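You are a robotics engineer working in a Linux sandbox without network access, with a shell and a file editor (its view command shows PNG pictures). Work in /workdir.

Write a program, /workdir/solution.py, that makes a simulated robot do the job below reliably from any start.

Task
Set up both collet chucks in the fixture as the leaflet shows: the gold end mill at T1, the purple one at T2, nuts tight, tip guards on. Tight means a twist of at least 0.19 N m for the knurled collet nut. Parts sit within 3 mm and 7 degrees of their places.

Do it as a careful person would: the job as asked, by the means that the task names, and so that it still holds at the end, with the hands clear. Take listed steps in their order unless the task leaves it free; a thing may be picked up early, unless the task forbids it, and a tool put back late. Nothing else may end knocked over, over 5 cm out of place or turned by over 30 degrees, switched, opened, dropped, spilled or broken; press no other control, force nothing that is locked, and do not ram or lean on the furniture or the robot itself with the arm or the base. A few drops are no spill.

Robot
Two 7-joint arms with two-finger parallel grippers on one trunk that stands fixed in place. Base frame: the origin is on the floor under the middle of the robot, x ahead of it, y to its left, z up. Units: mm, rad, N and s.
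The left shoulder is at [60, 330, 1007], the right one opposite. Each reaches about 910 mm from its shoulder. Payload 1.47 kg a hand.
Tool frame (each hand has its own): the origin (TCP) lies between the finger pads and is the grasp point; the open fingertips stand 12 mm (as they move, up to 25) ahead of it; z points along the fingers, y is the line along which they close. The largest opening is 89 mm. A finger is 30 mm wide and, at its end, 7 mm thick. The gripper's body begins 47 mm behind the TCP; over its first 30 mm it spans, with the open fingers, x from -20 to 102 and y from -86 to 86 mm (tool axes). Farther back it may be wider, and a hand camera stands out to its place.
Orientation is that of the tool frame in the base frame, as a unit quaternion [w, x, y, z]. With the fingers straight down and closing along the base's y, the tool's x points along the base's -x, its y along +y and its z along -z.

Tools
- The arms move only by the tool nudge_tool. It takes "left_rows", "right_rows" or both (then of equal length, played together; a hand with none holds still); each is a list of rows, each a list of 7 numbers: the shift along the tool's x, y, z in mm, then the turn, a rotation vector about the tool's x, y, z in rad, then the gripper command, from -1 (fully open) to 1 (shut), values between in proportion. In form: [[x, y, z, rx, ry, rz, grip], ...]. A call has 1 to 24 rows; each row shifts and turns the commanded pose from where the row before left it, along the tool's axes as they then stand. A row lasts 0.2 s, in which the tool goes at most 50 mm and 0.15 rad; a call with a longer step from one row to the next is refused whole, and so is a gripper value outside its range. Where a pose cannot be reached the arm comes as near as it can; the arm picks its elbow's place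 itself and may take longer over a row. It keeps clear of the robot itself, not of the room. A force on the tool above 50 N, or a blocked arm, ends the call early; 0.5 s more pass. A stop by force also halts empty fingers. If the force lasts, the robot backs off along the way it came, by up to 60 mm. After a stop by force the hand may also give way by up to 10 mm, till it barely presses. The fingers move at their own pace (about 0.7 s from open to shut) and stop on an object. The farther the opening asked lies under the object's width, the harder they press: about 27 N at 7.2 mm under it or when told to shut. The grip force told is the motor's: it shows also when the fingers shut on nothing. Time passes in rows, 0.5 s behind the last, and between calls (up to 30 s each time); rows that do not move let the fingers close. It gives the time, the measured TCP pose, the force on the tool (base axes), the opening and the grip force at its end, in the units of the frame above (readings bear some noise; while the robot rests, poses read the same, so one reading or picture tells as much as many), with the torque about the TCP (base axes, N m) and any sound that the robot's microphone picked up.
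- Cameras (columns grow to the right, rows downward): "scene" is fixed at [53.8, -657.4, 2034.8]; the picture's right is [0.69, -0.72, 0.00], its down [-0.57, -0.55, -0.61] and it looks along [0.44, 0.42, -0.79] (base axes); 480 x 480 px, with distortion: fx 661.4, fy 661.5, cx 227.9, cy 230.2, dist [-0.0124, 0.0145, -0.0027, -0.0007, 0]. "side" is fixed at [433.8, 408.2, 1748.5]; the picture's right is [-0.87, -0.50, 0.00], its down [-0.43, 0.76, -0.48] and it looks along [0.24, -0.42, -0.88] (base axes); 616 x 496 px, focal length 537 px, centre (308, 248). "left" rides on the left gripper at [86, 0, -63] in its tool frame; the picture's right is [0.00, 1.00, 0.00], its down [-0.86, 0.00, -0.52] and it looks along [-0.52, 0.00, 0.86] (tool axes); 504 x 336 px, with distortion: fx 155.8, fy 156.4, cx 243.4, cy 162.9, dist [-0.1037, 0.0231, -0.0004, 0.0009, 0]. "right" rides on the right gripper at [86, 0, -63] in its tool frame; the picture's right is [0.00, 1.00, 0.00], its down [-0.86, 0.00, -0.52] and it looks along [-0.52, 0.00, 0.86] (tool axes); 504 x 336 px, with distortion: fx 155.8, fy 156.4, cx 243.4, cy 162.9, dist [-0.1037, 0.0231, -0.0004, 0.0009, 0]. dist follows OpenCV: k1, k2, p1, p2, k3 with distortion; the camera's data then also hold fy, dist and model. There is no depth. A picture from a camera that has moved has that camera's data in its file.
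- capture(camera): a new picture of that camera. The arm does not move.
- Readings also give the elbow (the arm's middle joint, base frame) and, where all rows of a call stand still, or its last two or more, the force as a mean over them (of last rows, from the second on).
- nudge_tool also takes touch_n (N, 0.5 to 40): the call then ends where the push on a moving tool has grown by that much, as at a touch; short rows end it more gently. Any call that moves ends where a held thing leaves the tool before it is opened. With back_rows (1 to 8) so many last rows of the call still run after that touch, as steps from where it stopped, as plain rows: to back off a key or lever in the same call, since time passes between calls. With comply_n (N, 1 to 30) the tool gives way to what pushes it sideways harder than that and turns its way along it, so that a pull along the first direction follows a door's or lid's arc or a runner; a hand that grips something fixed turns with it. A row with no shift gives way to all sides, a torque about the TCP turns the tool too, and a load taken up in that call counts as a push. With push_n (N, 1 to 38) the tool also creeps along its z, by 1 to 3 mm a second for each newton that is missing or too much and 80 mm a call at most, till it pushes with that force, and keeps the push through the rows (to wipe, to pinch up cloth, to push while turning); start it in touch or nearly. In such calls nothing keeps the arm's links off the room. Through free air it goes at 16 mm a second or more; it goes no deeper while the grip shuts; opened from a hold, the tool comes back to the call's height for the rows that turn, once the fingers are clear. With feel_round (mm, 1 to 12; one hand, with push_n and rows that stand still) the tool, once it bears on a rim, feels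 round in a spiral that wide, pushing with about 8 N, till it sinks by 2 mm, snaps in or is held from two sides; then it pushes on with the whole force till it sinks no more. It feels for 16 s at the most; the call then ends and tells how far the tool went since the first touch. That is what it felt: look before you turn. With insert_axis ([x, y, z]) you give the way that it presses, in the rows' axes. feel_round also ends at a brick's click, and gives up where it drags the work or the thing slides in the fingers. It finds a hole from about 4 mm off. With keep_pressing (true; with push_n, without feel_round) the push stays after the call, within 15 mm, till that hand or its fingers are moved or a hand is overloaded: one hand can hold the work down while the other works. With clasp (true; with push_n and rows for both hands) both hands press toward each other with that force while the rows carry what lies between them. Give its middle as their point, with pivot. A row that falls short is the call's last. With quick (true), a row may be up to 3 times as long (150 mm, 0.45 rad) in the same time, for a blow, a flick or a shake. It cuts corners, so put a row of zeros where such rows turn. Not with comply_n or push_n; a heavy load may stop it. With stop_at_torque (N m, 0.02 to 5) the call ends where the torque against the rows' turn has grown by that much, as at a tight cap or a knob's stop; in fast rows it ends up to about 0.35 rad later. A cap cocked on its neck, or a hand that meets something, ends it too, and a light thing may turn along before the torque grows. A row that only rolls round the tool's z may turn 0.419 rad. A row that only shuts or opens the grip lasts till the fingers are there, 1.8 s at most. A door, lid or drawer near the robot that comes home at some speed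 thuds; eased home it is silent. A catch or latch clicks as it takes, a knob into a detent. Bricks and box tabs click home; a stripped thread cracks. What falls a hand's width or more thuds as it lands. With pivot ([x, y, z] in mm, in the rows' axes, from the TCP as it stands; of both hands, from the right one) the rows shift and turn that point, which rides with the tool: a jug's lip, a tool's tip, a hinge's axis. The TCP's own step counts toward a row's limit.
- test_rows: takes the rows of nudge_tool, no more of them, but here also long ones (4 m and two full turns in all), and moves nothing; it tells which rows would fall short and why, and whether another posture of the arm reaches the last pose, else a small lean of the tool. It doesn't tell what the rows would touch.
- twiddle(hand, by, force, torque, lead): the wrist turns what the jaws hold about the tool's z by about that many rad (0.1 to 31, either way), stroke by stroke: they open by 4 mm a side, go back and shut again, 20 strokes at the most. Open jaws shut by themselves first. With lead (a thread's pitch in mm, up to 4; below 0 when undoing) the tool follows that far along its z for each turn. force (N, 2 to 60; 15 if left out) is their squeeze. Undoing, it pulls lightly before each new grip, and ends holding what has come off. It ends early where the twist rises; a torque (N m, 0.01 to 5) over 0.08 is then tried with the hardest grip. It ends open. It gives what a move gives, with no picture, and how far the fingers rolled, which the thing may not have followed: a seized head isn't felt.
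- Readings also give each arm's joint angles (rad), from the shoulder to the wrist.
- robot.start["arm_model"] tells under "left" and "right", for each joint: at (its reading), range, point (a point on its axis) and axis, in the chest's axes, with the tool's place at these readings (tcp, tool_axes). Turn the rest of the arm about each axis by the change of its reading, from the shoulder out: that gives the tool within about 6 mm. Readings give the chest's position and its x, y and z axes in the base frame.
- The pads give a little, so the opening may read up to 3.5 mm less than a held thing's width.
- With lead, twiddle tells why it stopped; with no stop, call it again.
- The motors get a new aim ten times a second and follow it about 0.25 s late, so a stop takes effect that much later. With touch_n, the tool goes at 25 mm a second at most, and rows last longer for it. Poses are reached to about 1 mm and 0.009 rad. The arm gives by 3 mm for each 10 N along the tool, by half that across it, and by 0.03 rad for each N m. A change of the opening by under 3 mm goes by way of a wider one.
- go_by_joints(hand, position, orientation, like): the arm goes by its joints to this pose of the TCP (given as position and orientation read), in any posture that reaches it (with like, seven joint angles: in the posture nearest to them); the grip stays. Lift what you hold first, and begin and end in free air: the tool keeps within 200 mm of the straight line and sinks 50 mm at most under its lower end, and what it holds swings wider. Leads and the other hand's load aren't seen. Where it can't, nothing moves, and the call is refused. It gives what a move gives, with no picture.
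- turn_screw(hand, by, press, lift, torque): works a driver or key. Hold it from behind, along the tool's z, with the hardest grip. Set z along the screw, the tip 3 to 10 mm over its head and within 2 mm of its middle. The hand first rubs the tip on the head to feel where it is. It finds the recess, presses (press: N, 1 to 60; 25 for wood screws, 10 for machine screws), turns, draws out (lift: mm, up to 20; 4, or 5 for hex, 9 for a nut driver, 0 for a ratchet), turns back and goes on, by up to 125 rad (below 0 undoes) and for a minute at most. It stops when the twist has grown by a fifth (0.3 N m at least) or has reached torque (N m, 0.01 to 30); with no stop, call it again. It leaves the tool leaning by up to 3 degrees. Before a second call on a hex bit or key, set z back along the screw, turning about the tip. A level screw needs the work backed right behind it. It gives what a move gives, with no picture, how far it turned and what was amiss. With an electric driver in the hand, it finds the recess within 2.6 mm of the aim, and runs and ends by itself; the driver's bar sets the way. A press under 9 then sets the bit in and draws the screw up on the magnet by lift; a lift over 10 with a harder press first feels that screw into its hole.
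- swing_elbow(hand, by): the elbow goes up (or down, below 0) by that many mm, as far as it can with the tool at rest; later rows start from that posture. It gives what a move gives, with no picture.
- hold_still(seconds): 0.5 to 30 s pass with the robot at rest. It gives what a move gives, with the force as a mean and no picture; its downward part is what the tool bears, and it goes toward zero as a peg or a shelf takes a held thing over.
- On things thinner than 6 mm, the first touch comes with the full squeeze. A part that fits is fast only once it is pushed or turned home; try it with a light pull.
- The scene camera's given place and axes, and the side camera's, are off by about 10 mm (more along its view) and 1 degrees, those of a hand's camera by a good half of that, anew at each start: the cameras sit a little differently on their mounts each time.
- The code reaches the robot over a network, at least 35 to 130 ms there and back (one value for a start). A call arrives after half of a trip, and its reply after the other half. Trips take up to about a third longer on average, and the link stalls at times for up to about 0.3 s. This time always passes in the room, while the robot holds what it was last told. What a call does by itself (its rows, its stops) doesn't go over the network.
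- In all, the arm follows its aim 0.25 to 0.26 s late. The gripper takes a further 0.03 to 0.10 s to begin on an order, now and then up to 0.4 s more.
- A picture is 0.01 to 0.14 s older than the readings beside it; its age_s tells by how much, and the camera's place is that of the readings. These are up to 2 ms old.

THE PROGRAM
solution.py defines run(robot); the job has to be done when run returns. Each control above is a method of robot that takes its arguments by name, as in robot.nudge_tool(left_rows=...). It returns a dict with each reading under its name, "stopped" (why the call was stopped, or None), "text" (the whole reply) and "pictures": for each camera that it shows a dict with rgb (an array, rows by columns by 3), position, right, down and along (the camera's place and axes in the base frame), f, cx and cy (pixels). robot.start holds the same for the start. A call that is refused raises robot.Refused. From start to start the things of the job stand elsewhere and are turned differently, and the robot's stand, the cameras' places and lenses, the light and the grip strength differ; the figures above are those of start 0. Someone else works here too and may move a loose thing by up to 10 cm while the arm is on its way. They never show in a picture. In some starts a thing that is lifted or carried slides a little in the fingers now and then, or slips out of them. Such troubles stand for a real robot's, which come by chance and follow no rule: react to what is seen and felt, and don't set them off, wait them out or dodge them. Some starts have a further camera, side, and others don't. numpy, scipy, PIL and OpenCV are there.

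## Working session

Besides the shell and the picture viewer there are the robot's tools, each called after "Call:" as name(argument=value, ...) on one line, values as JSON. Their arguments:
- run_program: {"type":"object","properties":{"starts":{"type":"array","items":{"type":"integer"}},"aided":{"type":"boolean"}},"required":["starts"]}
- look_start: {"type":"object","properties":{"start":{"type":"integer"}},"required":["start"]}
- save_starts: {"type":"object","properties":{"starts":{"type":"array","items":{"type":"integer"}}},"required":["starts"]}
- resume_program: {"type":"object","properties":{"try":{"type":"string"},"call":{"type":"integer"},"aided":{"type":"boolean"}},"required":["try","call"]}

Start 0 reads:
t: 0.0
left_position: [443.0, 133.7, 1059.9]
left_orientation: [0.0, 0.0, 1.0, 0.0]
left_wrist_force: [-0.4, -1.0, 0.3]
left_moment: [0.01, 0.03, -0.02]
left_finger_gap: 88.7
left_grasp_force: 0.1
left_joint angles: [0.932, -0.183, -0.415, 1.953, -0.075, 1.358, -2.602]
left_elbow: [74.6, 346.5, 1306.3]
right_position: [350.2, -606.1, 1032.9]
right_orientation: [0.0, 0.0, 1.0, 0.0]
right_wrist_force: [-0.5, 0.0, 0.1]
right_moment: [0.0, 0.02, 0.0]
right_finger_gap: 88.7
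right_grasp_force: 0.1
right_joint angles: [-0.728, -0.264, -0.028, 2.126, -0.007, 1.279, 2.388]
right_elbow: [42.0, -314.9, 1303.2]
chest position: [-0.1, 0.1, 1007.1]
chest axes: [[1.0, 0.0004, 0.0], [-0.0004, 1.0, 0.0], [0.0, 0.0, 1.0]]
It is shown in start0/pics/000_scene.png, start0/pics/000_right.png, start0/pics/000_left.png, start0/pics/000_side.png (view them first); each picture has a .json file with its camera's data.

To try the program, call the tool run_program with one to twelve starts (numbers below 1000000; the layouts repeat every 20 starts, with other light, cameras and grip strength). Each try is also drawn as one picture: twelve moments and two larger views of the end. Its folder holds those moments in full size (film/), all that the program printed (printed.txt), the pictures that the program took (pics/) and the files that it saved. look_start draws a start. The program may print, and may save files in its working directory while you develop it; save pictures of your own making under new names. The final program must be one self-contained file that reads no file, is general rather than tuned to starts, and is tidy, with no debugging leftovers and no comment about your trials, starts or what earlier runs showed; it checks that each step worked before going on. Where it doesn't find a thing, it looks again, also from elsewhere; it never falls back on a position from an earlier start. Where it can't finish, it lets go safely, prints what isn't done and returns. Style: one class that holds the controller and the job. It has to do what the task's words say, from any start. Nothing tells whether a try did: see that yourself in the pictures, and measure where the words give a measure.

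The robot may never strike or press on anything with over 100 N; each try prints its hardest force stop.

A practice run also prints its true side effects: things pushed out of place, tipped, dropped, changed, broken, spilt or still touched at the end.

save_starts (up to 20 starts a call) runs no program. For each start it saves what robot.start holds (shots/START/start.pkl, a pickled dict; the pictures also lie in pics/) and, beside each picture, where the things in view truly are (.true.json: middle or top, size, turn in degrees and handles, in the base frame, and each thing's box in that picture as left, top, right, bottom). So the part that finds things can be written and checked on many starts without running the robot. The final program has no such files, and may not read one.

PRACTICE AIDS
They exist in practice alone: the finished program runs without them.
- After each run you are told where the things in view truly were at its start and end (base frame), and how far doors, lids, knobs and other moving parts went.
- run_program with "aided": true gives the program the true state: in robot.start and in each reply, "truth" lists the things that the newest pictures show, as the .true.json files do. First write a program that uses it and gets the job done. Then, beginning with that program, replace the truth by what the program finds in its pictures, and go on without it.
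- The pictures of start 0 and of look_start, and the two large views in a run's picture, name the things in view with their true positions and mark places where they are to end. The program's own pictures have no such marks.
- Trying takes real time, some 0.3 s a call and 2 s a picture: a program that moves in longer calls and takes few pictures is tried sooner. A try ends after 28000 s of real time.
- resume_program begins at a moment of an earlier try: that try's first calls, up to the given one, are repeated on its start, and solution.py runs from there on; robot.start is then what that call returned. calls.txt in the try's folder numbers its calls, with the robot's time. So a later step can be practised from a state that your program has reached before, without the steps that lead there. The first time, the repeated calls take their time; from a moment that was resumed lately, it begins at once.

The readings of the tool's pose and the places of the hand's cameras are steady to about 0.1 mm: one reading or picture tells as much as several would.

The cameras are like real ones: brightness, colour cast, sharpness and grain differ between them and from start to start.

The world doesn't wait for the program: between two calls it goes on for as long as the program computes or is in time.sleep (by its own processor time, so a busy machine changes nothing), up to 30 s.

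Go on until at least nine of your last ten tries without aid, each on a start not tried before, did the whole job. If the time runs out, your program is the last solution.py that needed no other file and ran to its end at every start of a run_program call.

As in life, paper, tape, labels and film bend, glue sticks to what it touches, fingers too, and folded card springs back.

```bash
cd /workdir; ls -laR . | head -50; for f in start0/pics/*.json; do echo $f; cat $f; echo; done; nproc; free -g; python3 -c "import cv2, numpy, scipy; print(cv2.__version__, numpy.__version__, scipy.__version__)"
```

```text
.:
total 16
drwxr-xr-x  4 agent agent 4096 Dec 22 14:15 .
drwxr-xr-x 22 root  root  4096 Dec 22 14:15 ..
drwxr-xr-x  2 agent agent 4096 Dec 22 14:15 pics
drwxr-xr-x  3 agent agent 4096 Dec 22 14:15 start0

./pics:
total 8
drwxr-xr-x 2 agent agent 4096 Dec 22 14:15 .
drwxr-xr-x 4 agent agent 4096 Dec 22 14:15 ..

./start0:
total 12
drwxr-xr-x 3 agent agent 4096 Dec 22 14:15 .
drwxr-xr-x 4 agent agent 4096 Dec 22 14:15 ..
drwxr-xr-x 2 agent agent 4096 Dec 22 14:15 pics

./start0/pics:
total 1136
drwxr-xr-x 2 agent agent   4096 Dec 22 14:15 .
drwxr-xr-x 3 agent agent   4096 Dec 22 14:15 ..
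-rw-r--r-- 1 agent agent    271 Jan  1  1970 000_left.json
-rw-r--r-- 1 agent agent 229298 Jan  1  1970 000_left.png
-rw-r--r-- 1 agent agent    273 Jan  1  1970 000_right.json
-rw-r--r-- 1 agent agent 214076 Jan  1  1970 000_right.png
-rw-r--r-- 1 agent agent    272 Jan  1  1970 000_scene.json
-rw-r--r-- 1 agent agent 301306 Jan  1  1970 000_scene.png
-rw-r--r-- 1 agent agent    196 Jan  1  1970 000_side.json
-rw-r--r-- 1 agent agent 385736 Jan  1  1970 000_side.png
start0/pics/000_left.json
{"position": [357.0, 134.2, 1123.0], "right": [-0.0002, 1.0, 0.0022], "down": [0.8561, -0.001, 0.5167], "along": [0.5167, 0.002, -0.8561], "f": 155.8, "cx": 243.4, "cy": 162.9, "fy": 156.4, "dist": [-0.1037, 0.0231, -0.0004, 0.0009, 0], "model": "radial", "age_s": 0.033}
start0/pics/000_right.json
{"position": [264.1, -606.6, 1096.4], "right": [0.0003, 1.0, 0.0021], "down": [0.8562, -0.0013, 0.5167], "along": [0.5167, 0.0016, -0.8562], "f": 155.8, "cx": 243.4, "cy": 162.9, "fy": 156.4, "dist": [-0.1037, 0.0231, -0.0004, 0.0009, 0], "model": "radial", "age_s": 0.039}
start0/pics/000_scene.json
{"position": [53.8, -657.4, 2034.8], "right": [0.694, -0.72, 0.0], "down": [-0.571, -0.5504, -0.6091], "along": [0.4385, 0.4227, -0.7931], "f": 661.4, "cx": 227.9, "cy": 230.2, "fy": 661.5, "dist": [-0.0124, 0.0145, -0.0027, -0.0007, 0], "model": "radial", "age_s": 0.023}
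start0/pics/000_side.json
{"position": [433.8, 408.2, 1748.5], "right": [-0.8685, -0.4957, 0.0], "down": [-0.4341, 0.7605, -0.4829], "along": [0.2394, -0.4194, -0.8757], "f": 536.9, "cx": 308.0, "cy": 248.0, "age_s": 0.04}
2
               total        used        free      shared  buff/cache   available
Mem:               3           0           3           0           0           3
Swap:              0           0           0
4.12.0 2.3.5 1.16.1
```

View /workdir/start0/pics/000_scene.png

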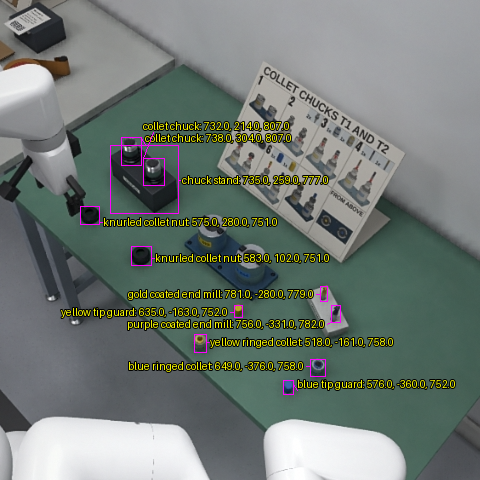

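View /workdir/start0/pics/000_right.png

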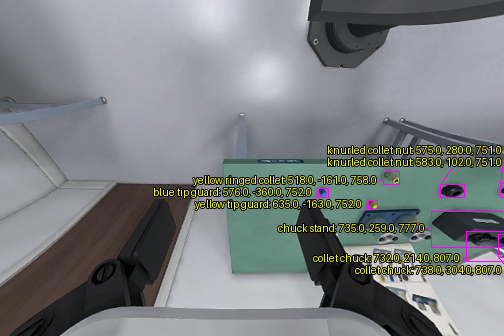

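View /workdir/start0/pics/000_left.png

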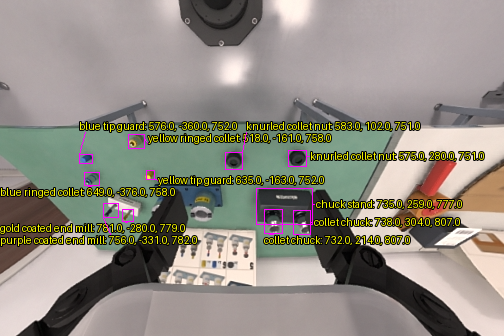

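View /workdir/start0/pics/000_side.png

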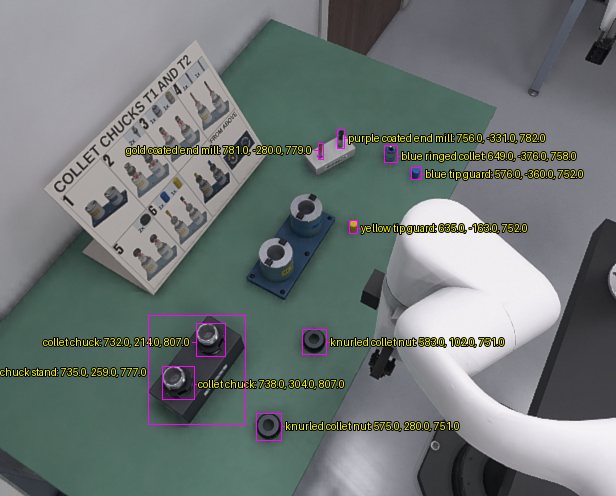

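Call:
save_starts(starts=[0,1,2,3,4,5,6,7,8,9,10,11,12,13,14,15,16,17,18,19])

```text
shots/0: start.pkl, pics/000_scene.true.json, pics/000_right.true.json, pics/000_left.true.json, pics/000_side.true.json
shots/1: start.pkl, pics/000_scene.true.json, pics/000_right.true.json, pics/000_left.true.json, pics/000_side.true.json
shots/2: start.pkl, pics/000_scene.true.json, pics/000_right.true.json, pics/000_left.true.json, pics/000_side.true.json
shots/3: start.pkl, pics/000_scene.true.json, pics/000_right.true.json, pics/000_left.true.json, pics/000_side.true.json
shots/4: start.pkl, pics/000_scene.true.json, pics/000_right.true.json, pics/000_left.true.json, pics/000_side.true.json
shots/5: start.pkl, pics/000_scene.true.json, pics/000_right.true.json, pics/000_left.true.json, pics/000_side.true.json
shots/6: start.pkl, pics/000_scene.true.json, pics/000_right.true.json, pics/000_left.true.json, pics/000_side.true.json
shots/7: start.pkl, pics/000_scene.true.json, pics/000_right.true.json, pics/000_left.true.json, pics/000_side.true.json
shots/8: start.pkl, pics/000_scene.true.json, pics/000_right.true.json, pics/000_left.true.json, pics/000_side.true.json
shots/9: start.pkl, pics/000_scene.true.json, pics/000_right.true.json, pics/000_left.true.json, pics/000_side.true.json
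shots/10: start.pkl, pics/000_scene.true.json, pics/000_right.true.json, pics/000_left.true.json, pics/000_side.true.json
shots/11: start.pkl, pics/000_scene.true.json, pics/000_right.true.json, pics/000_left.true.json, pics/000_side.true.json
shots/12: start.pkl, pics/000_scene.true.json, pics/000_right.true.json, pics/000_left.true.json, pics/000_side.true.json
shots/13: start.pkl, pics/000_scene.true.json, pics/000_right.true.json, pics/000_left.true.json, pics/000_side.true.json
shots/14: start.pkl, pics/000_scene.true.json, pics/000_right.true.json, pics/000_left.true.json, pics/000_side.true.json
shots/15: start.pkl, pics/000_scene.true.json, pics/000_right.true.json, pics/000_left.true.json, pics/000_side.true.json
shots/16: start.pkl, pics/000_scene.true.json, pics/000_right.true.json, pics/000_left.true.json, pics/000_side.true.json
shots/17: start.pkl, pics/000_scene.true.json, pics/000_right.true.json, pics/000_left.true.json, pics/000_side.true.json
shots/18: start.pkl, pics/000_scene.true.json, pics/000_right.true.json, pics/000_left.true.json, pics/000_side.true.json
shots/19: start.pkl, pics/000_scene.true.json, pics/000_right.true.json, pics/000_left.true.json, pics/000_side.true.json
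```

```bash
cd /workdir; ls -R shots/0; cat shots/0/pics/000_scene.true.json; echo; python3 -c "
import pickle
s=pickle.load(open('shots/0/start.pkl','rb'))
for k,v in s.items():
    if k=='pictures':
        for c,p in v.items():
            print(c,{kk:(vv if kk!='rgb' else vv.shape) for kk,vv in p.items()})
    else: print(k,':',v)
"
```

```text
shots/0:
pics
start.pkl

shots/0/pics:
000_left.json
000_left.png
000_left.true.json
000_right.json
000_right.png
000_right.true.json
000_scene.json
000_scene.png
000_scene.true.json
000_side.json
000_side.png
000_side.true.json
{"time_s": 0.0, "things": [{"name": "collet chuck", "centre": [738.0, 304.0, 807.0], "size": [47.0, 50.0, 118.0], "yaw": -31.0, "tilt": 0, "foot_top_z": [748.0, 866.0], "box": [121, 137, 141, 165]}, {"name": "yellow ringed collet", "centre": [518.0, -161.0, 758.0], "size": [26.0, 26.0, 36.0], "yaw": 101.0, "tilt": 0, "foot_top_z": [740.0, 776.0], "box": [194, 334, 206, 352]}, {"name": "gold coated end mill", "centre": [781.0, -280.0, 779.0], "size": [10.0, 10.0, 66.0], "yaw": 64.0, "tilt": 0, "foot_top_z": [746.0, 812.0], "box": [320, 286, 327, 301]}, {"name": "yellow tip guard", "centre": [635.0, -163.0, 752.0], "size": [17.0, 17.0, 25.0], "yaw": 75.0, "tilt": 0, "foot_top_z": [740.0, 765.0], "box": [234, 305, 242, 317]}, {"name": "collet chuck", "centre": [732.0, 214.0, 807.0], "size": [47.0, 50.0, 118.0], "yaw": 11.0, "tilt": 0, "foot_top_z": [748.0, 866.0], "box": [143, 158, 164, 185]}, {"name": "blue ringed collet", "centre": [649.0, -376.0, 758.0], "size": [26.0, 26.0, 36.0], "yaw": 120.0, "tilt": 0, "foot_top_z": [740.0, 776.0], "box": [310, 359, 325, 376]}, {"name": "purple coated end mill", "centre": [756.0, -331.0, 782.0], "size": [12.0, 12.0, 73.0], "yaw": 104.0, "tilt": 0, "foot_top_z": [746.0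, 819.0], "box": [331, 305, 340, 322]}, {"name": "blue tip guard", "centre": [576.0, -360.0, 752.0], "size": [19.0, 19.0, 25.0], "yaw": 78.0, "tilt": 0, "foot_top_z": [740.0, 765.0], "box": [283, 380, 293, 394]}, {"name": "knurled collet nut", "centre": [583.0, 102.0, 751.0], "size": [45.0, 45.0, 22.0], "yaw": 82.0, "tilt": 0, "foot_top_z": [740.0, 762.0], "box": [131, 246, 151, 265]}, {"name": "knurled collet nut", "centre": [575.0, 280.0, 751.0], "size": [45.0, 45.0, 22.0], "yaw": 75.0, "tilt": 0, "foot_top_z": [740.0, 762.0], "box": [80, 206, 99, 224]}, {"name": "chuck stand", "centre": [735.0, 259.0, 777.0], "size": [170.0, 76.0, 74.0], "yaw": -93.0, "tilt": 0, "foot_top_z": [740.0, 814.0], "box": [110, 145, 178, 213]}]}
stopped : None
text : t: 0.0
left_position: [443.0, 133.7, 1059.9]
left_orientation: [0.0, 0.0, 1.0, 0.0]
left_wrist_force: [-0.4, -1.0, 0.3]
left_moment: [0.01, 0.03, -0.02]
left_finger_gap: 88.7
left_grasp_force: 0.1
left_joint angles: [0.932, -0.183, -0.415, 1.953, -0.075, 1.358, -2.602]
left_elbow: [74.6, 346.5, 1306.3]
right_position: [350.2, -606.1, 1032.9]
right_orientation: [0.0, 0.0, 1.0, 0.0]
right_wrist_force: [-0.5, 0.0, 0.1]
right_moment: [0.0, 0.02, 0.0]
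right_finger_gap: 88.7
right_grasp_force: 0.1
right_joint angles: [-0.728, -0.264, -0.028, 2.126, -0.007, 1.279, 2.388]
right_elbow: [42.0, -314.9, 1303.2]
chest position: [-0.1, 0.1, 1007.1]
chest axes: [[1.0, 0.0004, 0.0], [-0.0004, 1.0, 0.0], [0.0, 0.0, 1.0]]
t : 0.0
left_position : [443.0, 133.7, 1059.9]
left_orientation : [0.0, 0.0, 1.0, 0.0]
left_wrist_force : [-0.4, -1.0, 0.3]
left_moment : [0.01, 0.03, -0.02]
left_finger_gap : 88.7
left_grasp_force : 0.1
left_joint angles : [0.932, -0.183, -0.415, 1.953, -0.075, 1.358, -2.602]
left_elbow : [74.6, 346.5, 1306.3]
right_position : [350.2, -606.1, 1032.9]
right_orientation : [0.0, 0.0, 1.0, 0.0]
right_wrist_force : [-0.5, 0.0, 0.1]
right_moment : [0.0, 0.02, 0.0]
right_finger_gap : 88.7
right_grasp_force : 0.1
right_joint angles : [-0.728, -0.264, -0.028, 2.126, -0.007, 1.279, 2.388]
right_elbow : [42.0, -314.9, 1303.2]
chest position : [-0.1, 0.1, 1007.1]
chest axes : [[1.0, 0.0004, 0.0], [-0.0004, 1.0, 0.0], [0.0, 0.0, 1.0]]
scene {'position': array([  53.8, -657.4, 2034.8]), 'right': array([ 0.694, -0.72 ,  0.   ]), 'down': array([-0.571 , -0.5504, -0.6091]), 'along': array([ 0.4385,  0.4227, -0.7931]), 'f': 661.4, 'cx': 227.9, 'cy': 230.2, 'fy': 661.5, 'dist': array([-0.0124,  0.0145, -0.0027, -0.0007,  0.    ]), 'model': 'radial', 'age_s': 0.023, 'rgb': (480, 480, 3)}
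right {'position': array([ 264.1, -606.6, 1096.4]), 'right': array([3.0e-04, 1.0e+00, 2.1e-03]), 'down': array([ 0.8562, -0.0013,  0.5167]), 'along': array([ 0.5167,  0.0016, -0.8562]), 'f': 155.8, 'cx': 243.4, 'cy': 162.9, 'fy': 156.4, 'dist': array([-0.1037,  0.0231, -0.0004,  0.0009,  0.    ]), 'model': 'radial', 'age_s': 0.039, 'rgb': (336, 504, 3)}
left {'position': array([ 357. ,  134.2, 1123. ]), 'right': array([-2.0e-04,  1.0e+00,  2.2e-03]), 'down': array([ 0.8561, -0.001 ,  0.5167]), 'along': array([ 0.5167,  0.002 , -0.8561]), 'f': 155.8, 'cx': 243.4, 'cy': 162.9, 'fy': 156.4, 'dist': array([-0.1037,  0.0231, -0.0004,  0.0009,  0.    ]), 'model': 'radial', 'age_s': 0.033, 'rgb': (336, 504, 3)}
side {'position': array([ 433.8,  408.2, 1748.5]), 'right': array([-0.8685, -0.4957,  0.    ]), 'down': array([-0.4341,  0.7605, -0.4829]), 'along': array([ 0.2394, -0.4194, -0.8757]), 'f': 536.9, 'cx': 308.0, 'cy': 248.0, 'age_s': 0.04, 'rgb': (496, 616, 3)}
arm_model : {'left': {'at': [0.93148, -0.18309, -0.41556, 1.95267, -0.07522, 1.35734, -2.60298], 'range': [[-3.05433, 3.05433], [-2.02458, 2.05949], [-3.05433, 3.05433], [-0.05236, 3.15905], [-3.05433, 3.05433], [-1.65806, 3.10669], [-3.05433, 3.05433]], 'point': [[60.0, 330.0, 0.0], [60.0, 330.0, 0.0], [28.2, 372.8, 288.1], [73.4, 347.5, 296.8], [377.8, 172.6, 299.8], [377.8, 172.6, 299.8], [443.1, 133.6, 202.8]], 'axis': [[0.0, 0.0, -1.0], [0.8025, 0.5966, 0.0], [0.1086, -0.1461, -0.9833], [0.4974, 0.8644, -0.0735], [-0.8392, 0.5009, 0.2119], [0.5126, 0.8587, 0.0], [0.0, 0.0, 1.0]], 'slides': [False, False, False, False, False, False, False], 'tcp': [443.1, 133.6, 53.0], 'tool_axes': [[-1.0, -0.0004, 0.0], [-0.0004, 1.0, 0.0], [0.0, 0.0, -1.0]]}, 'right': {'at': [-0.7285, -0.26442, -0.0288, 2.12564, -0.00785, 1.2802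, 2.38761], 'range': [[-3.05433, 3.05433], [-2.02458, 2.05949], [-3.05433, 3.05433], [-0.05236, 3.15905], [-3.05433, 3.05433], [-1.65806, 3.10669], [-3.05433, 3.05433]], 'point': [[60.0, -330.0, 0.0], [60.0, -330.0, 0.0], [2.9, -279.0, 282.8], [39.7, -313.9, 296.5], [294.6, -554.2, 272.7], [294.6, -554.2, 272.7], [350.0, -606.2, 175.7]], 'axis': [[0.0, 0.0, 1.0], [0.6658, 0.7462, 0.0], [-0.195, 0.174, 0.9653], [0.6862, 0.7274, 0.0075], [0.6984, -0.6559, -0.2865], [0.6846, 0.729, 0.0], [0.0001, -0.0001, -1.0]], 'slides': [False, False, False, False, False, False, False], 'tcp': [350.1, -606.2, 25.9], 'tool_axes': [[-1.0, 0.0, -0.0001], [0.0, 1.0, -0.0001], [0.0001, -0.0001, -1.0]]}}
```

```bash
cd /workdir; mkdir -p v; python3 -c "
import pickle, json, numpy as np, cv2
for i in range(20):
    s=pickle.load(open(f'shots/{i}/start.pkl','rb'))
    print(i, list(s['pictures']), s['left_position'], s['right_position'], s['chest position'], s['chest axes'][0], np.round(s['pictures']['scene']['position']))
    th={}
    for c in s['pictures']:
        for t in json.load(open(f'shots/{i}/pics/000_{c}.true.json'))['things']:
            th[(t['name'],tuple(t['centre']))]=t
    for k in sorted(th):
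        t=th[k]
        print('   ',t['name'],t['centre'],t['size'],t['yaw'],t['foot_top_z'])
" > v/all.txt; head -60 v/all.txt; grep -v '^    ' v/all.txt
python3 -c "
import cv2, numpy as np
ims=[cv2.imread(f'/workdir/shots/{i}/pics/000_scene.png') for i in range(20)]
for k in range(2):
    sub=ims[k*10:k*10+10]+[np.zeros_like(ims[0])]*2
    cv2.imwrite(f'/workdir/v/scenes{k}.png',np.vstack([np.hstack(sub[r*4:r*4+4]) for r in range(3)]))
im=cv2.imread('/workdir/shots/0/pics/000_scene.png')
cv2.imwrite('/workdir/v/a.png',cv2.resize(im[50:280,200:420],None,fx=5,fy=5,interpolation=cv2.INTER_CUBIC))
"
```

```text
0 ['scene', 'right', 'left', 'side'] [443.0, 133.7, 1059.9] [350.2, -606.1, 1032.9] [-0.1, 0.1, 1007.1] [1.0, 0.0004, 0.0] [  54. -657. 2035.]
    blue ringed collet [649.0, -376.0, 758.0] [26.0, 26.0, 36.0] 120.0 [740.0, 776.0]
    blue tip guard [576.0, -360.0, 752.0] [19.0, 19.0, 25.0] 78.0 [740.0, 765.0]
    chuck stand [735.0, 259.0, 777.0] [170.0, 76.0, 74.0] -93.0 [740.0, 814.0]
    collet chuck [732.0, 214.0, 807.0] [47.0, 50.0, 118.0] 11.0 [748.0, 866.0]
    collet chuck [738.0, 304.0, 807.0] [47.0, 50.0, 118.0] -31.0 [748.0, 866.0]
    gold coated end mill [781.0, -280.0, 779.0] [10.0, 10.0, 66.0] 64.0 [746.0, 812.0]
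    knurled collet nut [575.0, 280.0, 751.0] [45.0, 45.0, 22.0] 75.0 [740.0, 762.0]
    knurled collet nut [583.0, 102.0, 751.0] [45.0, 45.0, 22.0] 82.0 [740.0, 762.0]
    purple coated end mill [756.0, -331.0, 782.0] [12.0, 12.0, 73.0] 104.0 [746.0, 819.0]
    yellow ringed collet [518.0, -161.0, 758.0] [26.0, 26.0, 36.0] 101.0 [740.0, 776.0]
    yellow tip guard [635.0, -163.0, 752.0] [17.0, 17.0, 25.0] 75.0 [740.0, 765.0]
1 ['scene', 'right', 'left', 'side'] [363.5, 145.7, 1084.3] [340.9, -615.6, 1116.1] [0.0, 0.0, 1006.9] [1.0, 0.0, 0.0] [ 230. -973. 1941.]
    blue ringed collet [606.0, -288.0, 758.0] [26.0, 26.0, 36.0] 103.0 [740.0, 776.0]
    blue tip guard [595.0, -339.0, 752.0] [19.0, 19.0, 25.0] 75.0 [740.0, 765.0]
    collet chuck [705.0, 189.0, 807.0] [47.0, 50.0, 118.0] -8.0 [748.0, 866.0]
    collet chuck [738.0, 272.0, 807.0] [47.0, 50.0, 118.0] -50.0 [748.0, 866.0]
    gold coated end mill [778.0, -322.0, 779.0] [10.0, 10.0, 66.0] 70.0 [746.0, 812.0]
    knurled collet nut [529.0, 232.0, 751.0] [45.0, 45.0, 22.0] 97.0 [740.0, 762.0]
    knurled collet nut [569.0, 105.0, 751.0] [45.0, 45.0, 22.0] 114.0 [740.0, 762.0]
    purple coated end mill [758.0, -375.0, 782.0] [12.0, 12.0, 73.0] 110.0 [746.0, 819.0]
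    yellow ringed collet [657.0, -188.0, 758.0] [26.0, 26.0, 36.0] 111.0 [740.0, 776.0]
    yellow tip guard [605.0, -226.0, 752.0] [17.0, 17.0, 25.0] 76.0 [740.0, 765.0]
2 ['scene', 'right', 'left', 'side'] [442.4, 676.4, 995.4] [427.5, -177.5, 1039.2] [0.2, -0.2, 1007.2] [1.0, 0.0004, 0.0] [ 393. -648. 1532.]
    blue ringed collet [636.0, -255.0, 758.0] [26.0, 26.0, 36.0] 114.0 [740.0, 776.0]
    blue tip guard [546.0, -389.0, 752.0] [19.0, 19.0, 25.0] 63.0 [740.0, 765.0]
0 ['scene', 'right', 'left', 'side'] [443.0, 133.7, 1059.9] [350.2, -606.1, 1032.9] [-0.1, 0.1, 1007.1] [1.0, 0.0004, 0.0] [  54. -657. 2035.]
1 ['scene', 'right', 'left', 'side'] [363.5, 145.7, 1084.3] [340.9, -615.6, 1116.1] [0.0, 0.0, 1006.9] [1.0, 0.0, 0.0] [ 230. -973. 1941.]
2 ['scene', 'right', 'left', 'side'] [442.4, 676.4, 995.4] [427.5, -177.5, 1039.2] [0.2, -0.2, 1007.2] [1.0, 0.0004, 0.0] [ 393. -648. 1532.]Traceback (most recent call last):
  File "<string>", line 12, in <module>
    print('   ',t['name'],t['centre'],t['size'],t['yaw'],t['foot_top_z'])
                                      ~^^^^^^^^
KeyError: 'size'
```

View /workdir/v/scenes0.png

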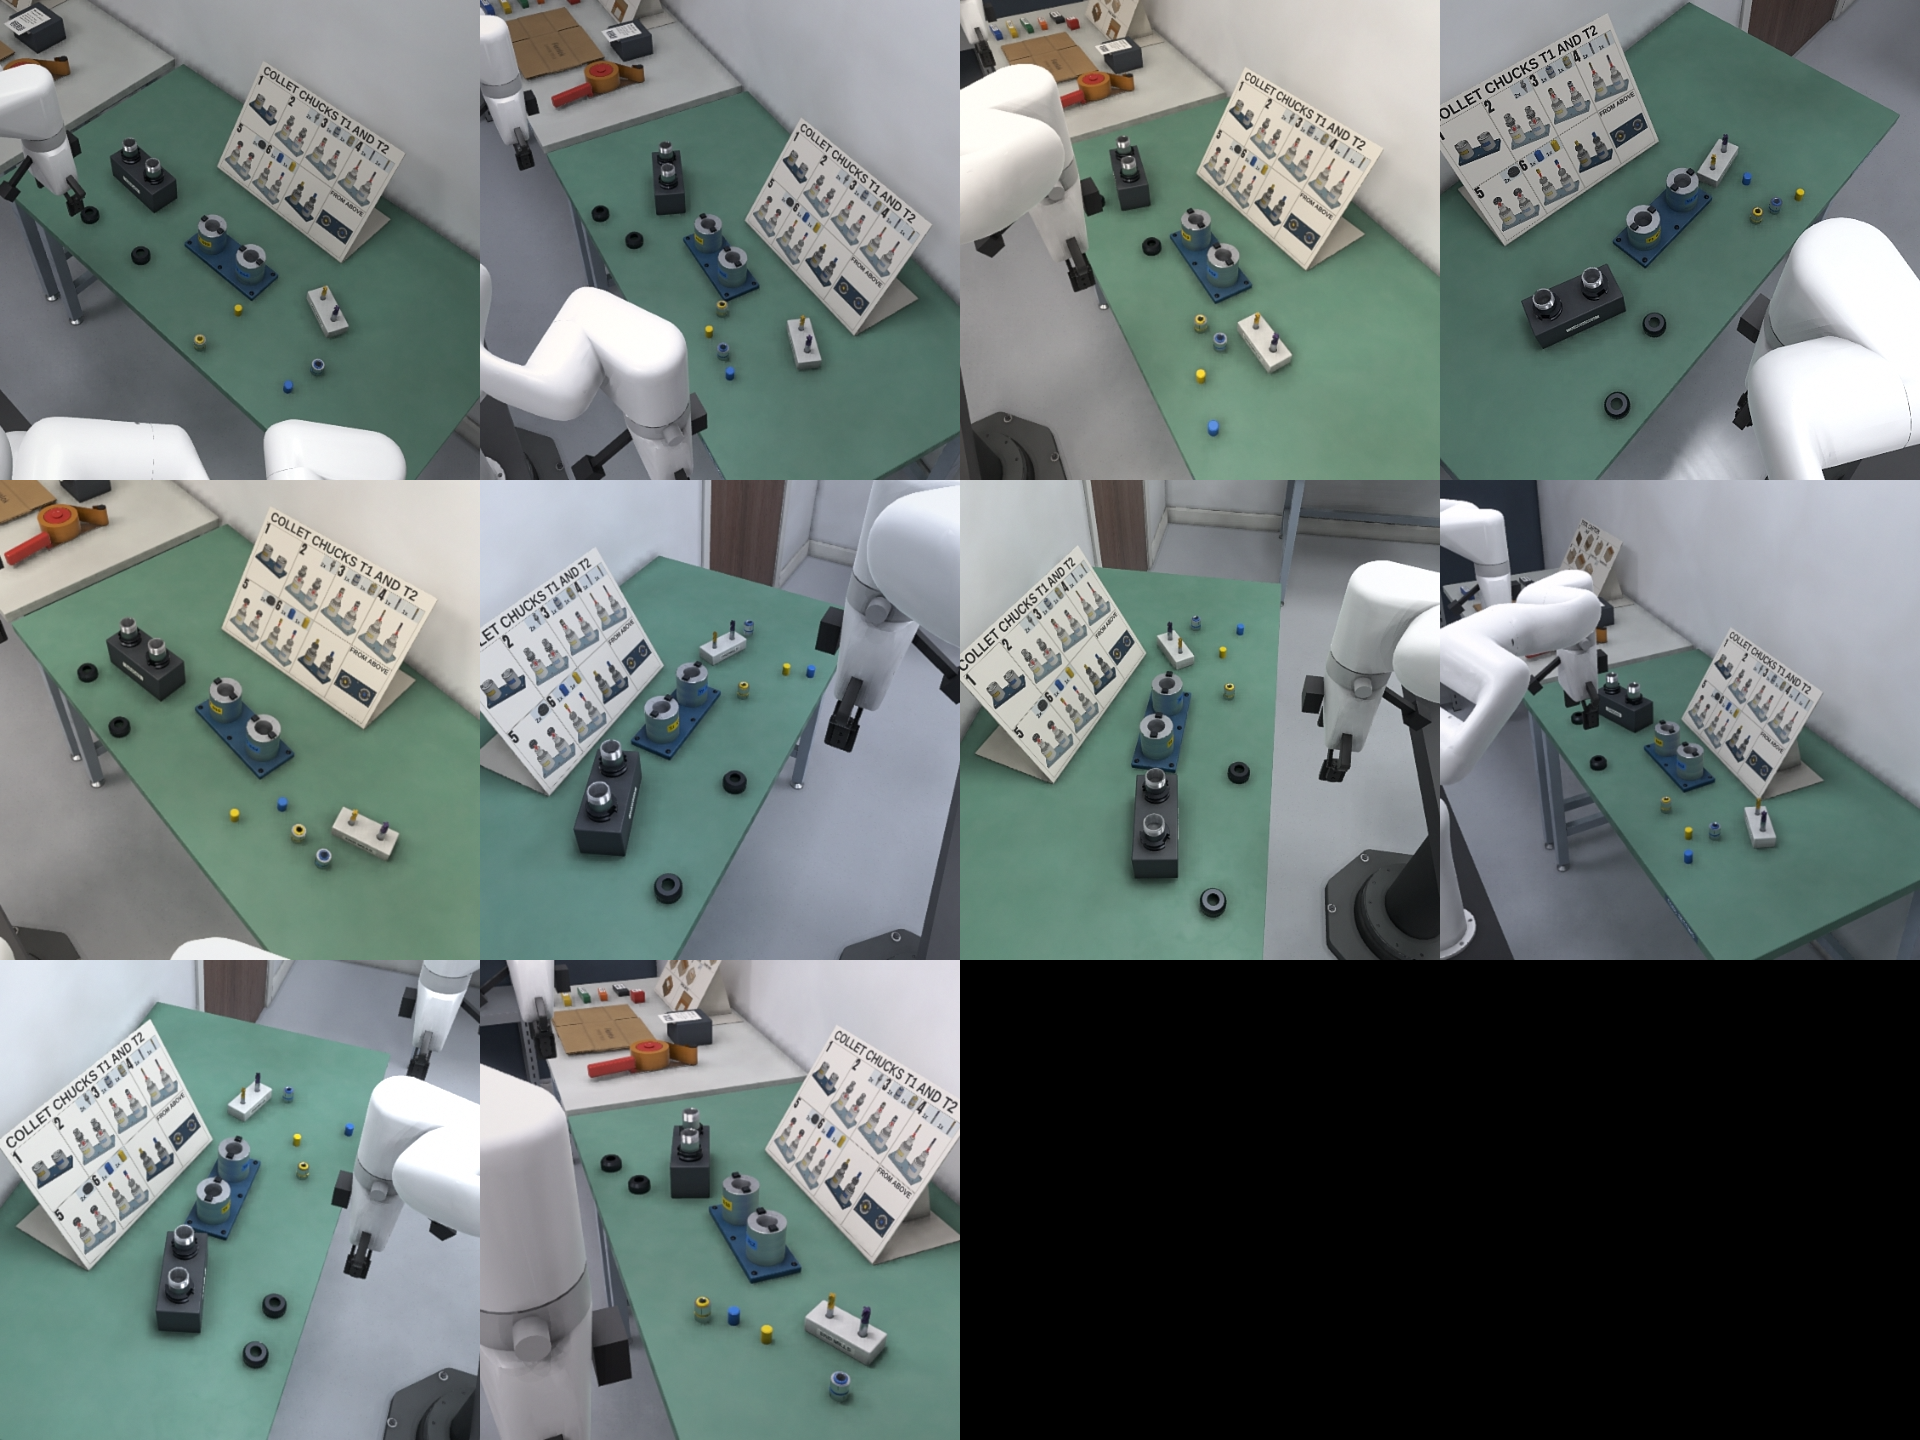

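View /workdir/v/a.png

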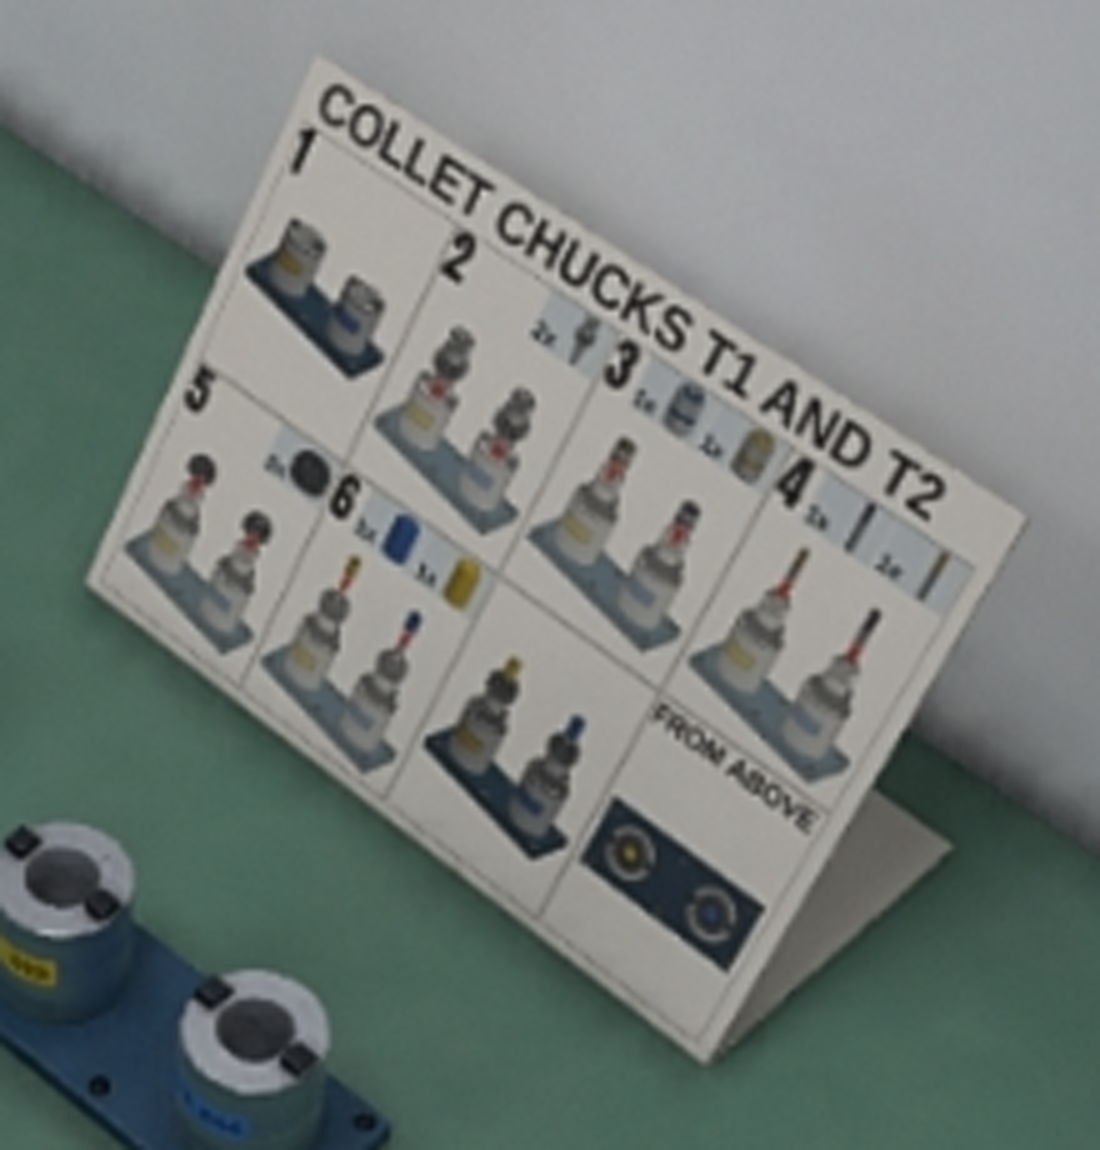

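```bash
cd /workdir; python3 -c "
import pickle, json, numpy as np, cv2
for i in range(20):
    s=pickle.load(open(f'shots/{i}/start.pkl','rb'))
    print(i, list(s['pictures']), s['left_position'], s['right_position'], s['chest position'], s['chest axes'][0], np.round(s['pictures']['scene']['position']), s['left_orientation'], s['right_orientation'], [round(s['pictures'][c]['f']) for c in s['pictures']], [s['pictures'][c]['rgb'].shape for c in ('scene','left')])
    th={}
    for c in s['pictures']:
        for t in json.load(open(f'shots/{i}/pics/000_{c}.true.json'))['things']:
            th[(t['name'],tuple(t.get('centre',[])))]=t
    for k in sorted(th):
        t=th[k]
        if 'size' in t: print('    ',t['name'],t['centre'],t['size'],t['yaw'],t['foot_top_z'])
        else: print('    ??',t)
" > v/all.txt; grep -v '^    ' v/all.txt; grep '??' v/all.txt | head; for n in "collet chuck" "nut" "yellow ringed" "blue ringed" "gold" "purple" "yellow tip" "blue tip" "stand"; do echo "== $n"; grep "$n" v/all.txt | grep -v '??' | python3 -c "
import sys,re,numpy as np
a=np.array([[float(x) for x in re.findall(r'-?\d+\.\d+',l)] for l in sys.stdin])
print(len(a),a.min(0),a.max(0))"; done
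```

```text
0 ['scene', 'right', 'left', 'side'] [443.0, 133.7, 1059.9] [350.2, -606.1, 1032.9] [-0.1, 0.1, 1007.1] [1.0, 0.0004, 0.0] [  54. -657. 2035.] [0.0, 0.0, 1.0, 0.0] [0.0, 0.0, 1.0, 0.0] [661, 156, 156, 537] [(480, 480, 3), (336, 504, 3)]
1 ['scene', 'right', 'left', 'side'] [363.5, 145.7, 1084.3] [340.9, -615.6, 1116.1] [0.0, 0.0, 1006.9] [1.0, 0.0, 0.0] [ 230. -973. 1941.] [0.0, 0.0, 1.0, 0.0] [0.0, 0.0, 1.0, 0.0] [661, 156, 156, 582] [(480, 480, 3), (336, 504, 3)]
2 ['scene', 'right', 'left', 'side'] [442.4, 676.4, 995.4] [427.5, -177.5, 1039.2] [0.2, -0.2, 1007.2] [1.0, 0.0004, 0.0] [ 393. -648. 1532.] [0.0, 0.0, 1.0, 0.0] [0.0, 0.0, 1.0, 0.0] [465, 156, 156, 681] [(480, 480, 3), (336, 504, 3)]
3 ['scene', 'right', 'left', 'side'] [343.6, 188.1, 1112.5] [438.8, -680.6, 995.5] [0.1, 0.0, 1007.0] [1.0, 0.0, 0.0] [ 334.  387. 1685.] [0.0, 0.0, 1.0, 0.0] [0.0, 0.0, 1.0, 0.0] [530, 156, 156, 678] [(480, 480, 3), (336, 504, 3)]
4 ['scene', 'right', 'left', 'side'] [363.3, 145.7, 1116.8] [333.3, -622.8, 1124.5] [-0.0, 0.0, 1006.9] [1.0, 0.0, 0.0] [ 241. -621. 1758.] [0.0, 0.0, 1.0, 0.0] [0.0, 0.0, 1.0, 0.0] [605, 156, 156, 681] [(480, 480, 3), (336, 504, 3)]
5 ['scene', 'right', 'left', 'side'] [366.3, 138.4, 1088.8] [339.3, -617.1, 1039.0] [-0.0, 0.2, 1006.9] [1.0, 0.0004, 0.0] [ 326.  601. 1502.] [0.0, 0.0, 1.0, 0.0] [0.0, 0.0, 1.0, 0.0] [509, 156, 156, 681] [(480, 480, 3), (336, 504, 3)]
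6 ['scene', 'right', 'left', 'side'] [431.3, 168.4, 1020.7] [337.7, -618.7, 1105.0] [-0.2, 0.1, 1006.9] [1.0, 0.0004, 0.0] [ 564.  646. 1573.] [0.0, 0.0, 1.0, 0.0] [0.0, 0.0, 1.0, 0.0] [510, 156, 156, 681] [(480, 480, 3), (336, 504, 3)]
7 ['scene', 'right', 'left', 'side'] [360.6, 152.5, 1105.6] [413.5, -208.0, 1067.6] [0.0, -0.0, 1007.1] [1.0, 0.0004, 0.0] [   10. -1302.  1730.] [0.0, 0.0, 1.0, 0.0] [0.0, 0.0, 1.0, 0.0] [661, 156, 156, 539] [(480, 480, 3), (336, 504, 3)]
8 ['scene', 'right', 'left', 'side'] [422.7, 188.5, 1032.7] [414.3, -206.6, 1074.0] [-0.0, -0.1, 1006.9] [1.0, 0.0004, 0.0] [ 421.  760. 1798.] [0.0, 0.0, 1.0, 0.0] [0.0, 0.0, 1.0, 0.0] [647, 156, 156, 558] [(480, 480, 3), (336, 504, 3)]
9 ['scene', 'right', 'left', 'side'] [426.7, 179.2, 1064.5] [343.4, -612.9, 1043.2] [0.0, 0.1, 1007.0] [1.0, 0.0004, 0.0] [ 363. -935. 1473.] [0.0, 0.0, 1.0, 0.0] [0.0, 0.0, 1.0, 0.0] [661, 156, 156, 566] [(480, 480, 3), (336, 504, 3)]
10 ['scene', 'right', 'left', 'side'] [432.7, 164.3, 1031.8] [427.9, -176.4, 1060.9] [0.1, -0.2, 1006.9] [1.0, 0.0004, 0.0] [ 728.  587. 1490.] [0.0, 0.0, 1.0, 0.0] [0.001, 0.0, 1.0, 0.0] [520, 156, 156, 681] [(480, 480, 3), (336, 504, 3)]
11 ['scene', 'right', 'left', 'side'] [368.5, 132.3, 1090.9] [413.6, -207.6, 1059.2] [0.1, -0.1, 1006.9] [1.0, 0.0004, 0.0] [ 450. -619. 1563.] [0.0, 0.0, 1.0, 0.0] [0.0, 0.0, 1.0, 0.0] [455, 156, 156, 681] [(480, 480, 3), (336, 504, 3)]
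12 ['scene', 'right', 'left', 'side'] [372.1, 121.8, 1084.8] [442.8, -676.3, 995.5] [-0.0, -0.0, 1007.1] [1.0, 0.0, 0.0] [ 239. -703. 1656.] [0.0, 0.0, 1.0, 0.0] [0.0, 0.0, 1.0, 0.0] [607, 156, 156, 530] [(480, 480, 3), (336, 504, 3)]
13 ['scene', 'right', 'left', 'side'] [433.6, 161.6, 1032.7] [342.8, -613.8, 1085.3] [0.2, 0.0, 1007.0] [1.0, 0.0004, 0.0] [ 183. -800. 2034.] [0.0, 0.0, 1.0, 0.0] [0.0, 0.0, 1.0, 0.0] [661, 156, 156, 681] [(480, 480, 3), (336, 504, 3)]
14 ['scene', 'right', 'left', 'side'] [375.0, 112.9, 1115.9] [460.8, -268.5, 1019.8] [0.0, 0.3, 1007.0] [1.0, 0.0004, 0.0] [ 377.  644. 1911.] [0.0, 0.0, 1.0, 0.0] [0.0, 0.0, 1.0, 0.0] [661, 156, 156, 659] [(480, 480, 3), (336, 504, 3)]
15 ['scene', 'right', 'left', 'side'] [351.5, 173.6, 1110.7] [358.8, -596.5, 1054.7] [0.2, 0.3, 1007.0] [1.0, 0.0004, 0.0] [ 306.  480. 1664.] [0.0, 0.0, 1.0, 0.0] [0.0, 0.0, 1.0, 0.0] [595, 156, 156, 630] [(480, 480, 3), (336, 504, 3)]
16 ['scene', 'right', 'left', 'side'] [445.6, 673.0, 995.5] [346.8, -609.7, 1105.9] [0.1, -0.2, 1006.9] [1.0, 0.0, 0.0] [ 317. -762. 1718.] [0.0, 0.0, 1.0, 0.0] [0.0, 0.0, 1.0, 0.0] [636, 156, 156, 681] [(480, 480, 3), (336, 504, 3)]
17 ['scene', 'right', 'left', 'side'] [446.0, 124.0, 1042.5] [339.5, -617.1, 1054.3] [-0.1, 0.1, 1006.9] [1.0, 0.0004, 0.0] [ 439. -702. 1748.] [0.0, 0.0, 1.0, 0.0] [0.0, 0.0, 1.0, 0.0] [578, 156, 156, 532] [(480, 480, 3), (336, 504, 3)]
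18 ['scene', 'right', 'left', 'side'] [441.2, 139.8, 1046.4] [436.0, -155.4, 1046.2] [-0.1, -0.1, 1007.1] [1.0, 0.0004, 0.0] [ 364. -604. 1493.] [0.0, 0.0, 1.0, 0.0] [0.001, 0.0, 1.0, 0.0] [498, 156, 156, 681] [(480, 480, 3), (336, 504, 3)]
19 ['scene', 'right', 'left', 'side'] [373.5, 117.6, 1120.1] [349.4, -606.9, 1107.0] [0.0, -0.2, 1007.0] [1.0, 0.0, 0.0] [ 300. -743. 1670.] [0.0, 0.0, 1.0, 0.0] [0.0, 0.0, 1.0, 0.0] [609, 156, 156, 536] [(480, 480, 3), (336, 504, 3)]
    ?? {'name': 'brown carton right bottom flap', 'centre': [583.0, 1005.0, 745.0], 'handles': [[548.0, 1033.0, 744.0]], 'moves': 'turns', 'axis': [0.0, 1.0, -0.03], 'pivot': [626.0, 1005.0, 745.0], 'now': -0.0, 'shut_open': [90.0, 0.0]}
    ?? {'name': 'brown carton right bottom flap', 'centre': [583.0, 1005.0, 745.0], 'handles': [[548.0, 1032.0, 744.0]], 'moves': 'turns', 'axis': [0.0, 1.0, -0.03], 'pivot': [626.0, 1005.0, 745.0], 'now': -0.0, 'shut_open': [90.0, 0.0]}
== collet chuck
40 [650. 140. 807.  47.  50. 118. -51. 748. 866.] [760. 326. 807.  47.  50. 118.  46. 748. 866.]
== nut
40 [525.  39. 751.  45.  45.  22.  56. 740. 762.] [703. 310. 751.  45.  45.  22. 124. 740. 762.]
== yellow ringed
20 [ 518. -303.  758.   26.   26.   36.   55.  740.  776.] [ 720. -161.  758.   26.   26.   36.  126.  740.  776.]
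== blue ringed
20 [ 518. -412.  758.   26.   26.   36.   54.  740.  776.] [ 733. -220.  758.   26.   26.   36.  123.  740.  776.]
== gold
20 [ 701. -368.  779.   10.   10.   66.   56.  746.  812.] [ 781. -215.  779.   10.   10.   66.  126.  746.  812.]
== purple
20 [ 702. -423.  782.   12.   12.   73.   96.  746.  819.] [ 780. -270.  782.   12.   12.   73.  166.  746.  819.]
== yellow tip
20 [ 526. -341.  752.   17.   17.   25.   56.  740.  765.] [ 653. -163.  752.   17.   17.   25.  128.  740.  765.]
== blue tip
20 [ 517. -410.  752.   19.   19.   25.   53.  740.  765.] [ 685. -231.  752.   19.   19.   25.  124.  740.  765.]
== stand
12 [ 676. -388.  755.  110.   50.   30. -124.  740.  770.] [736. 260. 777. 170.  76.  74. -62. 740. 814.]
```

Call:
look_start(start=2)

```text
t: 0.0
left_position: [442.4, 676.4, 995.4]
left_orientation: [0.0, 0.0, 1.0, 0.0]
left_wrist_force: [0.0, -1.5, 0.5]
left_moment: [-0.03, 0.01, -0.01]
left_finger_gap: 88.9
left_grasp_force: 0.1
left_joint angles: [-0.428, 0.145, -0.33, 1.791, 0.051, 1.213, 2.37]
left_elbow: [133.8, 382.9, 1289.8]
right_position: [427.5, -177.5, 1039.2]
right_orientation: [0.0, 0.0, 1.0, 0.0]
right_wrist_force: [0.6, 0.0, -0.1]
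right_moment: [-0.01, 0.03, -0.01]
right_finger_gap: 88.7
right_grasp_force: 0.1
right_joint angles: [1.431, -0.459, -0.855, 2.103, -0.349, 1.365, -2.438]
right_elbow: [86.2, -433.7, 1284.2]
chest position: [0.2, -0.2, 1007.2]
chest axes: [[1.0, 0.0004, 0.0], [-0.0004, 1.0, 0.0], [0.0, 0.0, 1.0]]
pictures: runs/002_start2/pics/000_scene.png, runs/002_start2/pics/000_right.png, runs/002_start2/pics/000_left.png, runs/002_start2/pics/000_side.png
```

```bash
cd /workdir; cat > solution.py <<'EOF'
import numpy as np, pickle, os, sys
from scipy.spatial.transform import Rotation as Rot

def qR(q): return Rot.from_quat([q[1],q[2],q[3],q[0]]).as_matrix()
DOWN=np.diag([-1.,1,-1])
def Rz(a): return Rot.from_rotvec([0,0,a]).as_matrix()
def Ry(a): return Rot.from_rotvec([0,a,0]).as_matrix()

class J:
    def __init__(s,robot):
        s.r=robot; s.last=robot.start; s.grip={'left':-1,'right':-1}; s.log=[]
    def pose(s,h): return np.array(s.last[h+'_position']), qR(s.last[h+'_orientation'])
    def move(s,h,p,R,**kw):
        p0,R0=s.pose(h); p=np.array(p,float)
        rv=Rot.from_matrix(R0.T@R).as_rotvec()
        n=int(max(1,np.ceil(np.linalg.norm(p-p0)/40),np.ceil(np.linalg.norm(rv)/0.14)))
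        rows=[];Rc=R0
        for i in range(n):
            rows.append([*(Rc.T@(p-p0)/n),*(rv/n),s.grip[h]])
            Rc=Rc@Rot.from_rotvec(rv/n).as_matrix()
        rows=[[float(x) for x in r] for r in rows]
        for k in range(0,n,24):
            s.last=s.r.nudge_tool(**{h+'_rows':rows[k:k+24]},**kw)
        p1,R1=s.pose(h)
        print(h,'to',p,'err',np.round(p1-p,1),np.round(Rot.from_matrix(R.T@R1).as_rotvec(),3),s.last['stopped'],list(s.last.get('pictures',{})),s.last['t'],s.last[h+'_joint angles'])
    def shot(s,h,tag):
        o=s.r.capture(camera=h)
        s.log.append((tag,h,o,s.last))
        
def run(robot):
    print(os.getcwd(), os.listdir('.'), sys.version, os.path.exists('/workdir/v'))
    print([m for m in dir(robot) if not m.startswith('_')])
    j=J(robot)
    T={}
    for t in robot.start['truth']: T.setdefault(t['name'],[]).append(t)
    print(T)
    j.move('left',[600,200,1020],DOWN); print(j.last['text']); j.shot('left','ov')
    print(j.log[-1][2].keys()); print(j.log[-1][2]['text'])
    c=T['collet chuck'][0]['centre']
    j.move('left',[c[0]-20,c[1],900],DOWN); j.shot('left','chuck')
    j.move('left',[c[0]-70,c[1],860],Ry(-0.4)@DOWN); j.shot('left','chuck2')
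    j.move('left',[c[0]-90,c[1],900],DOWN)
    c=T['knurled collet nut'][0]['centre']
    j.move('left',[c[0],c[1],900],DOWN)
    j.move('left',[c[0],c[1],790],DOWN); j.shot('left','nut')
    j.move('left',[c[0],c[1],900],DOWN)
    j.move('left',[680,0,900],DOWN); j.shot('left','fix')
    j.move('left',[690,20,860],DOWN); j.shot('left','fix1')
    j.move('left',[690,-80,860],DOWN); j.shot('left','fix2')
    j.move('left',[700,0,950],Ry(-0.6)@DOWN); j.shot('left','leaf')
    j.move('left',[760,80,950],Ry(-0.6)@DOWN); j.shot('left','leaf')
    j.move('left',[760,-100,950],Ry(-0.6)@DOWN); j.shot('left','leaf')
    j.move('left',[550,300,1020],DOWN)
    j.move('right',[600,-280,1020],DOWN); j.shot('right','ov')
    for n in ['yellow ringed collet','blue ringed collet','yellow tip guard','blue tip guard','gold coated end mill','purple coated end mill']:
        c=T[n][0]['centre']; z=T[n][0]['foot_top_z'][1]
        j.move('right',[c[0],c[1],860],DOWN)
        j.move('right',[c[0],c[1],z+15],DOWN); j.shot('right',n)
        j.move('right',[c[0],c[1],860],DOWN)
    pickle.dump(j.log,open('log.pkl','wb'))
EOF
```

```text
(no output)
```

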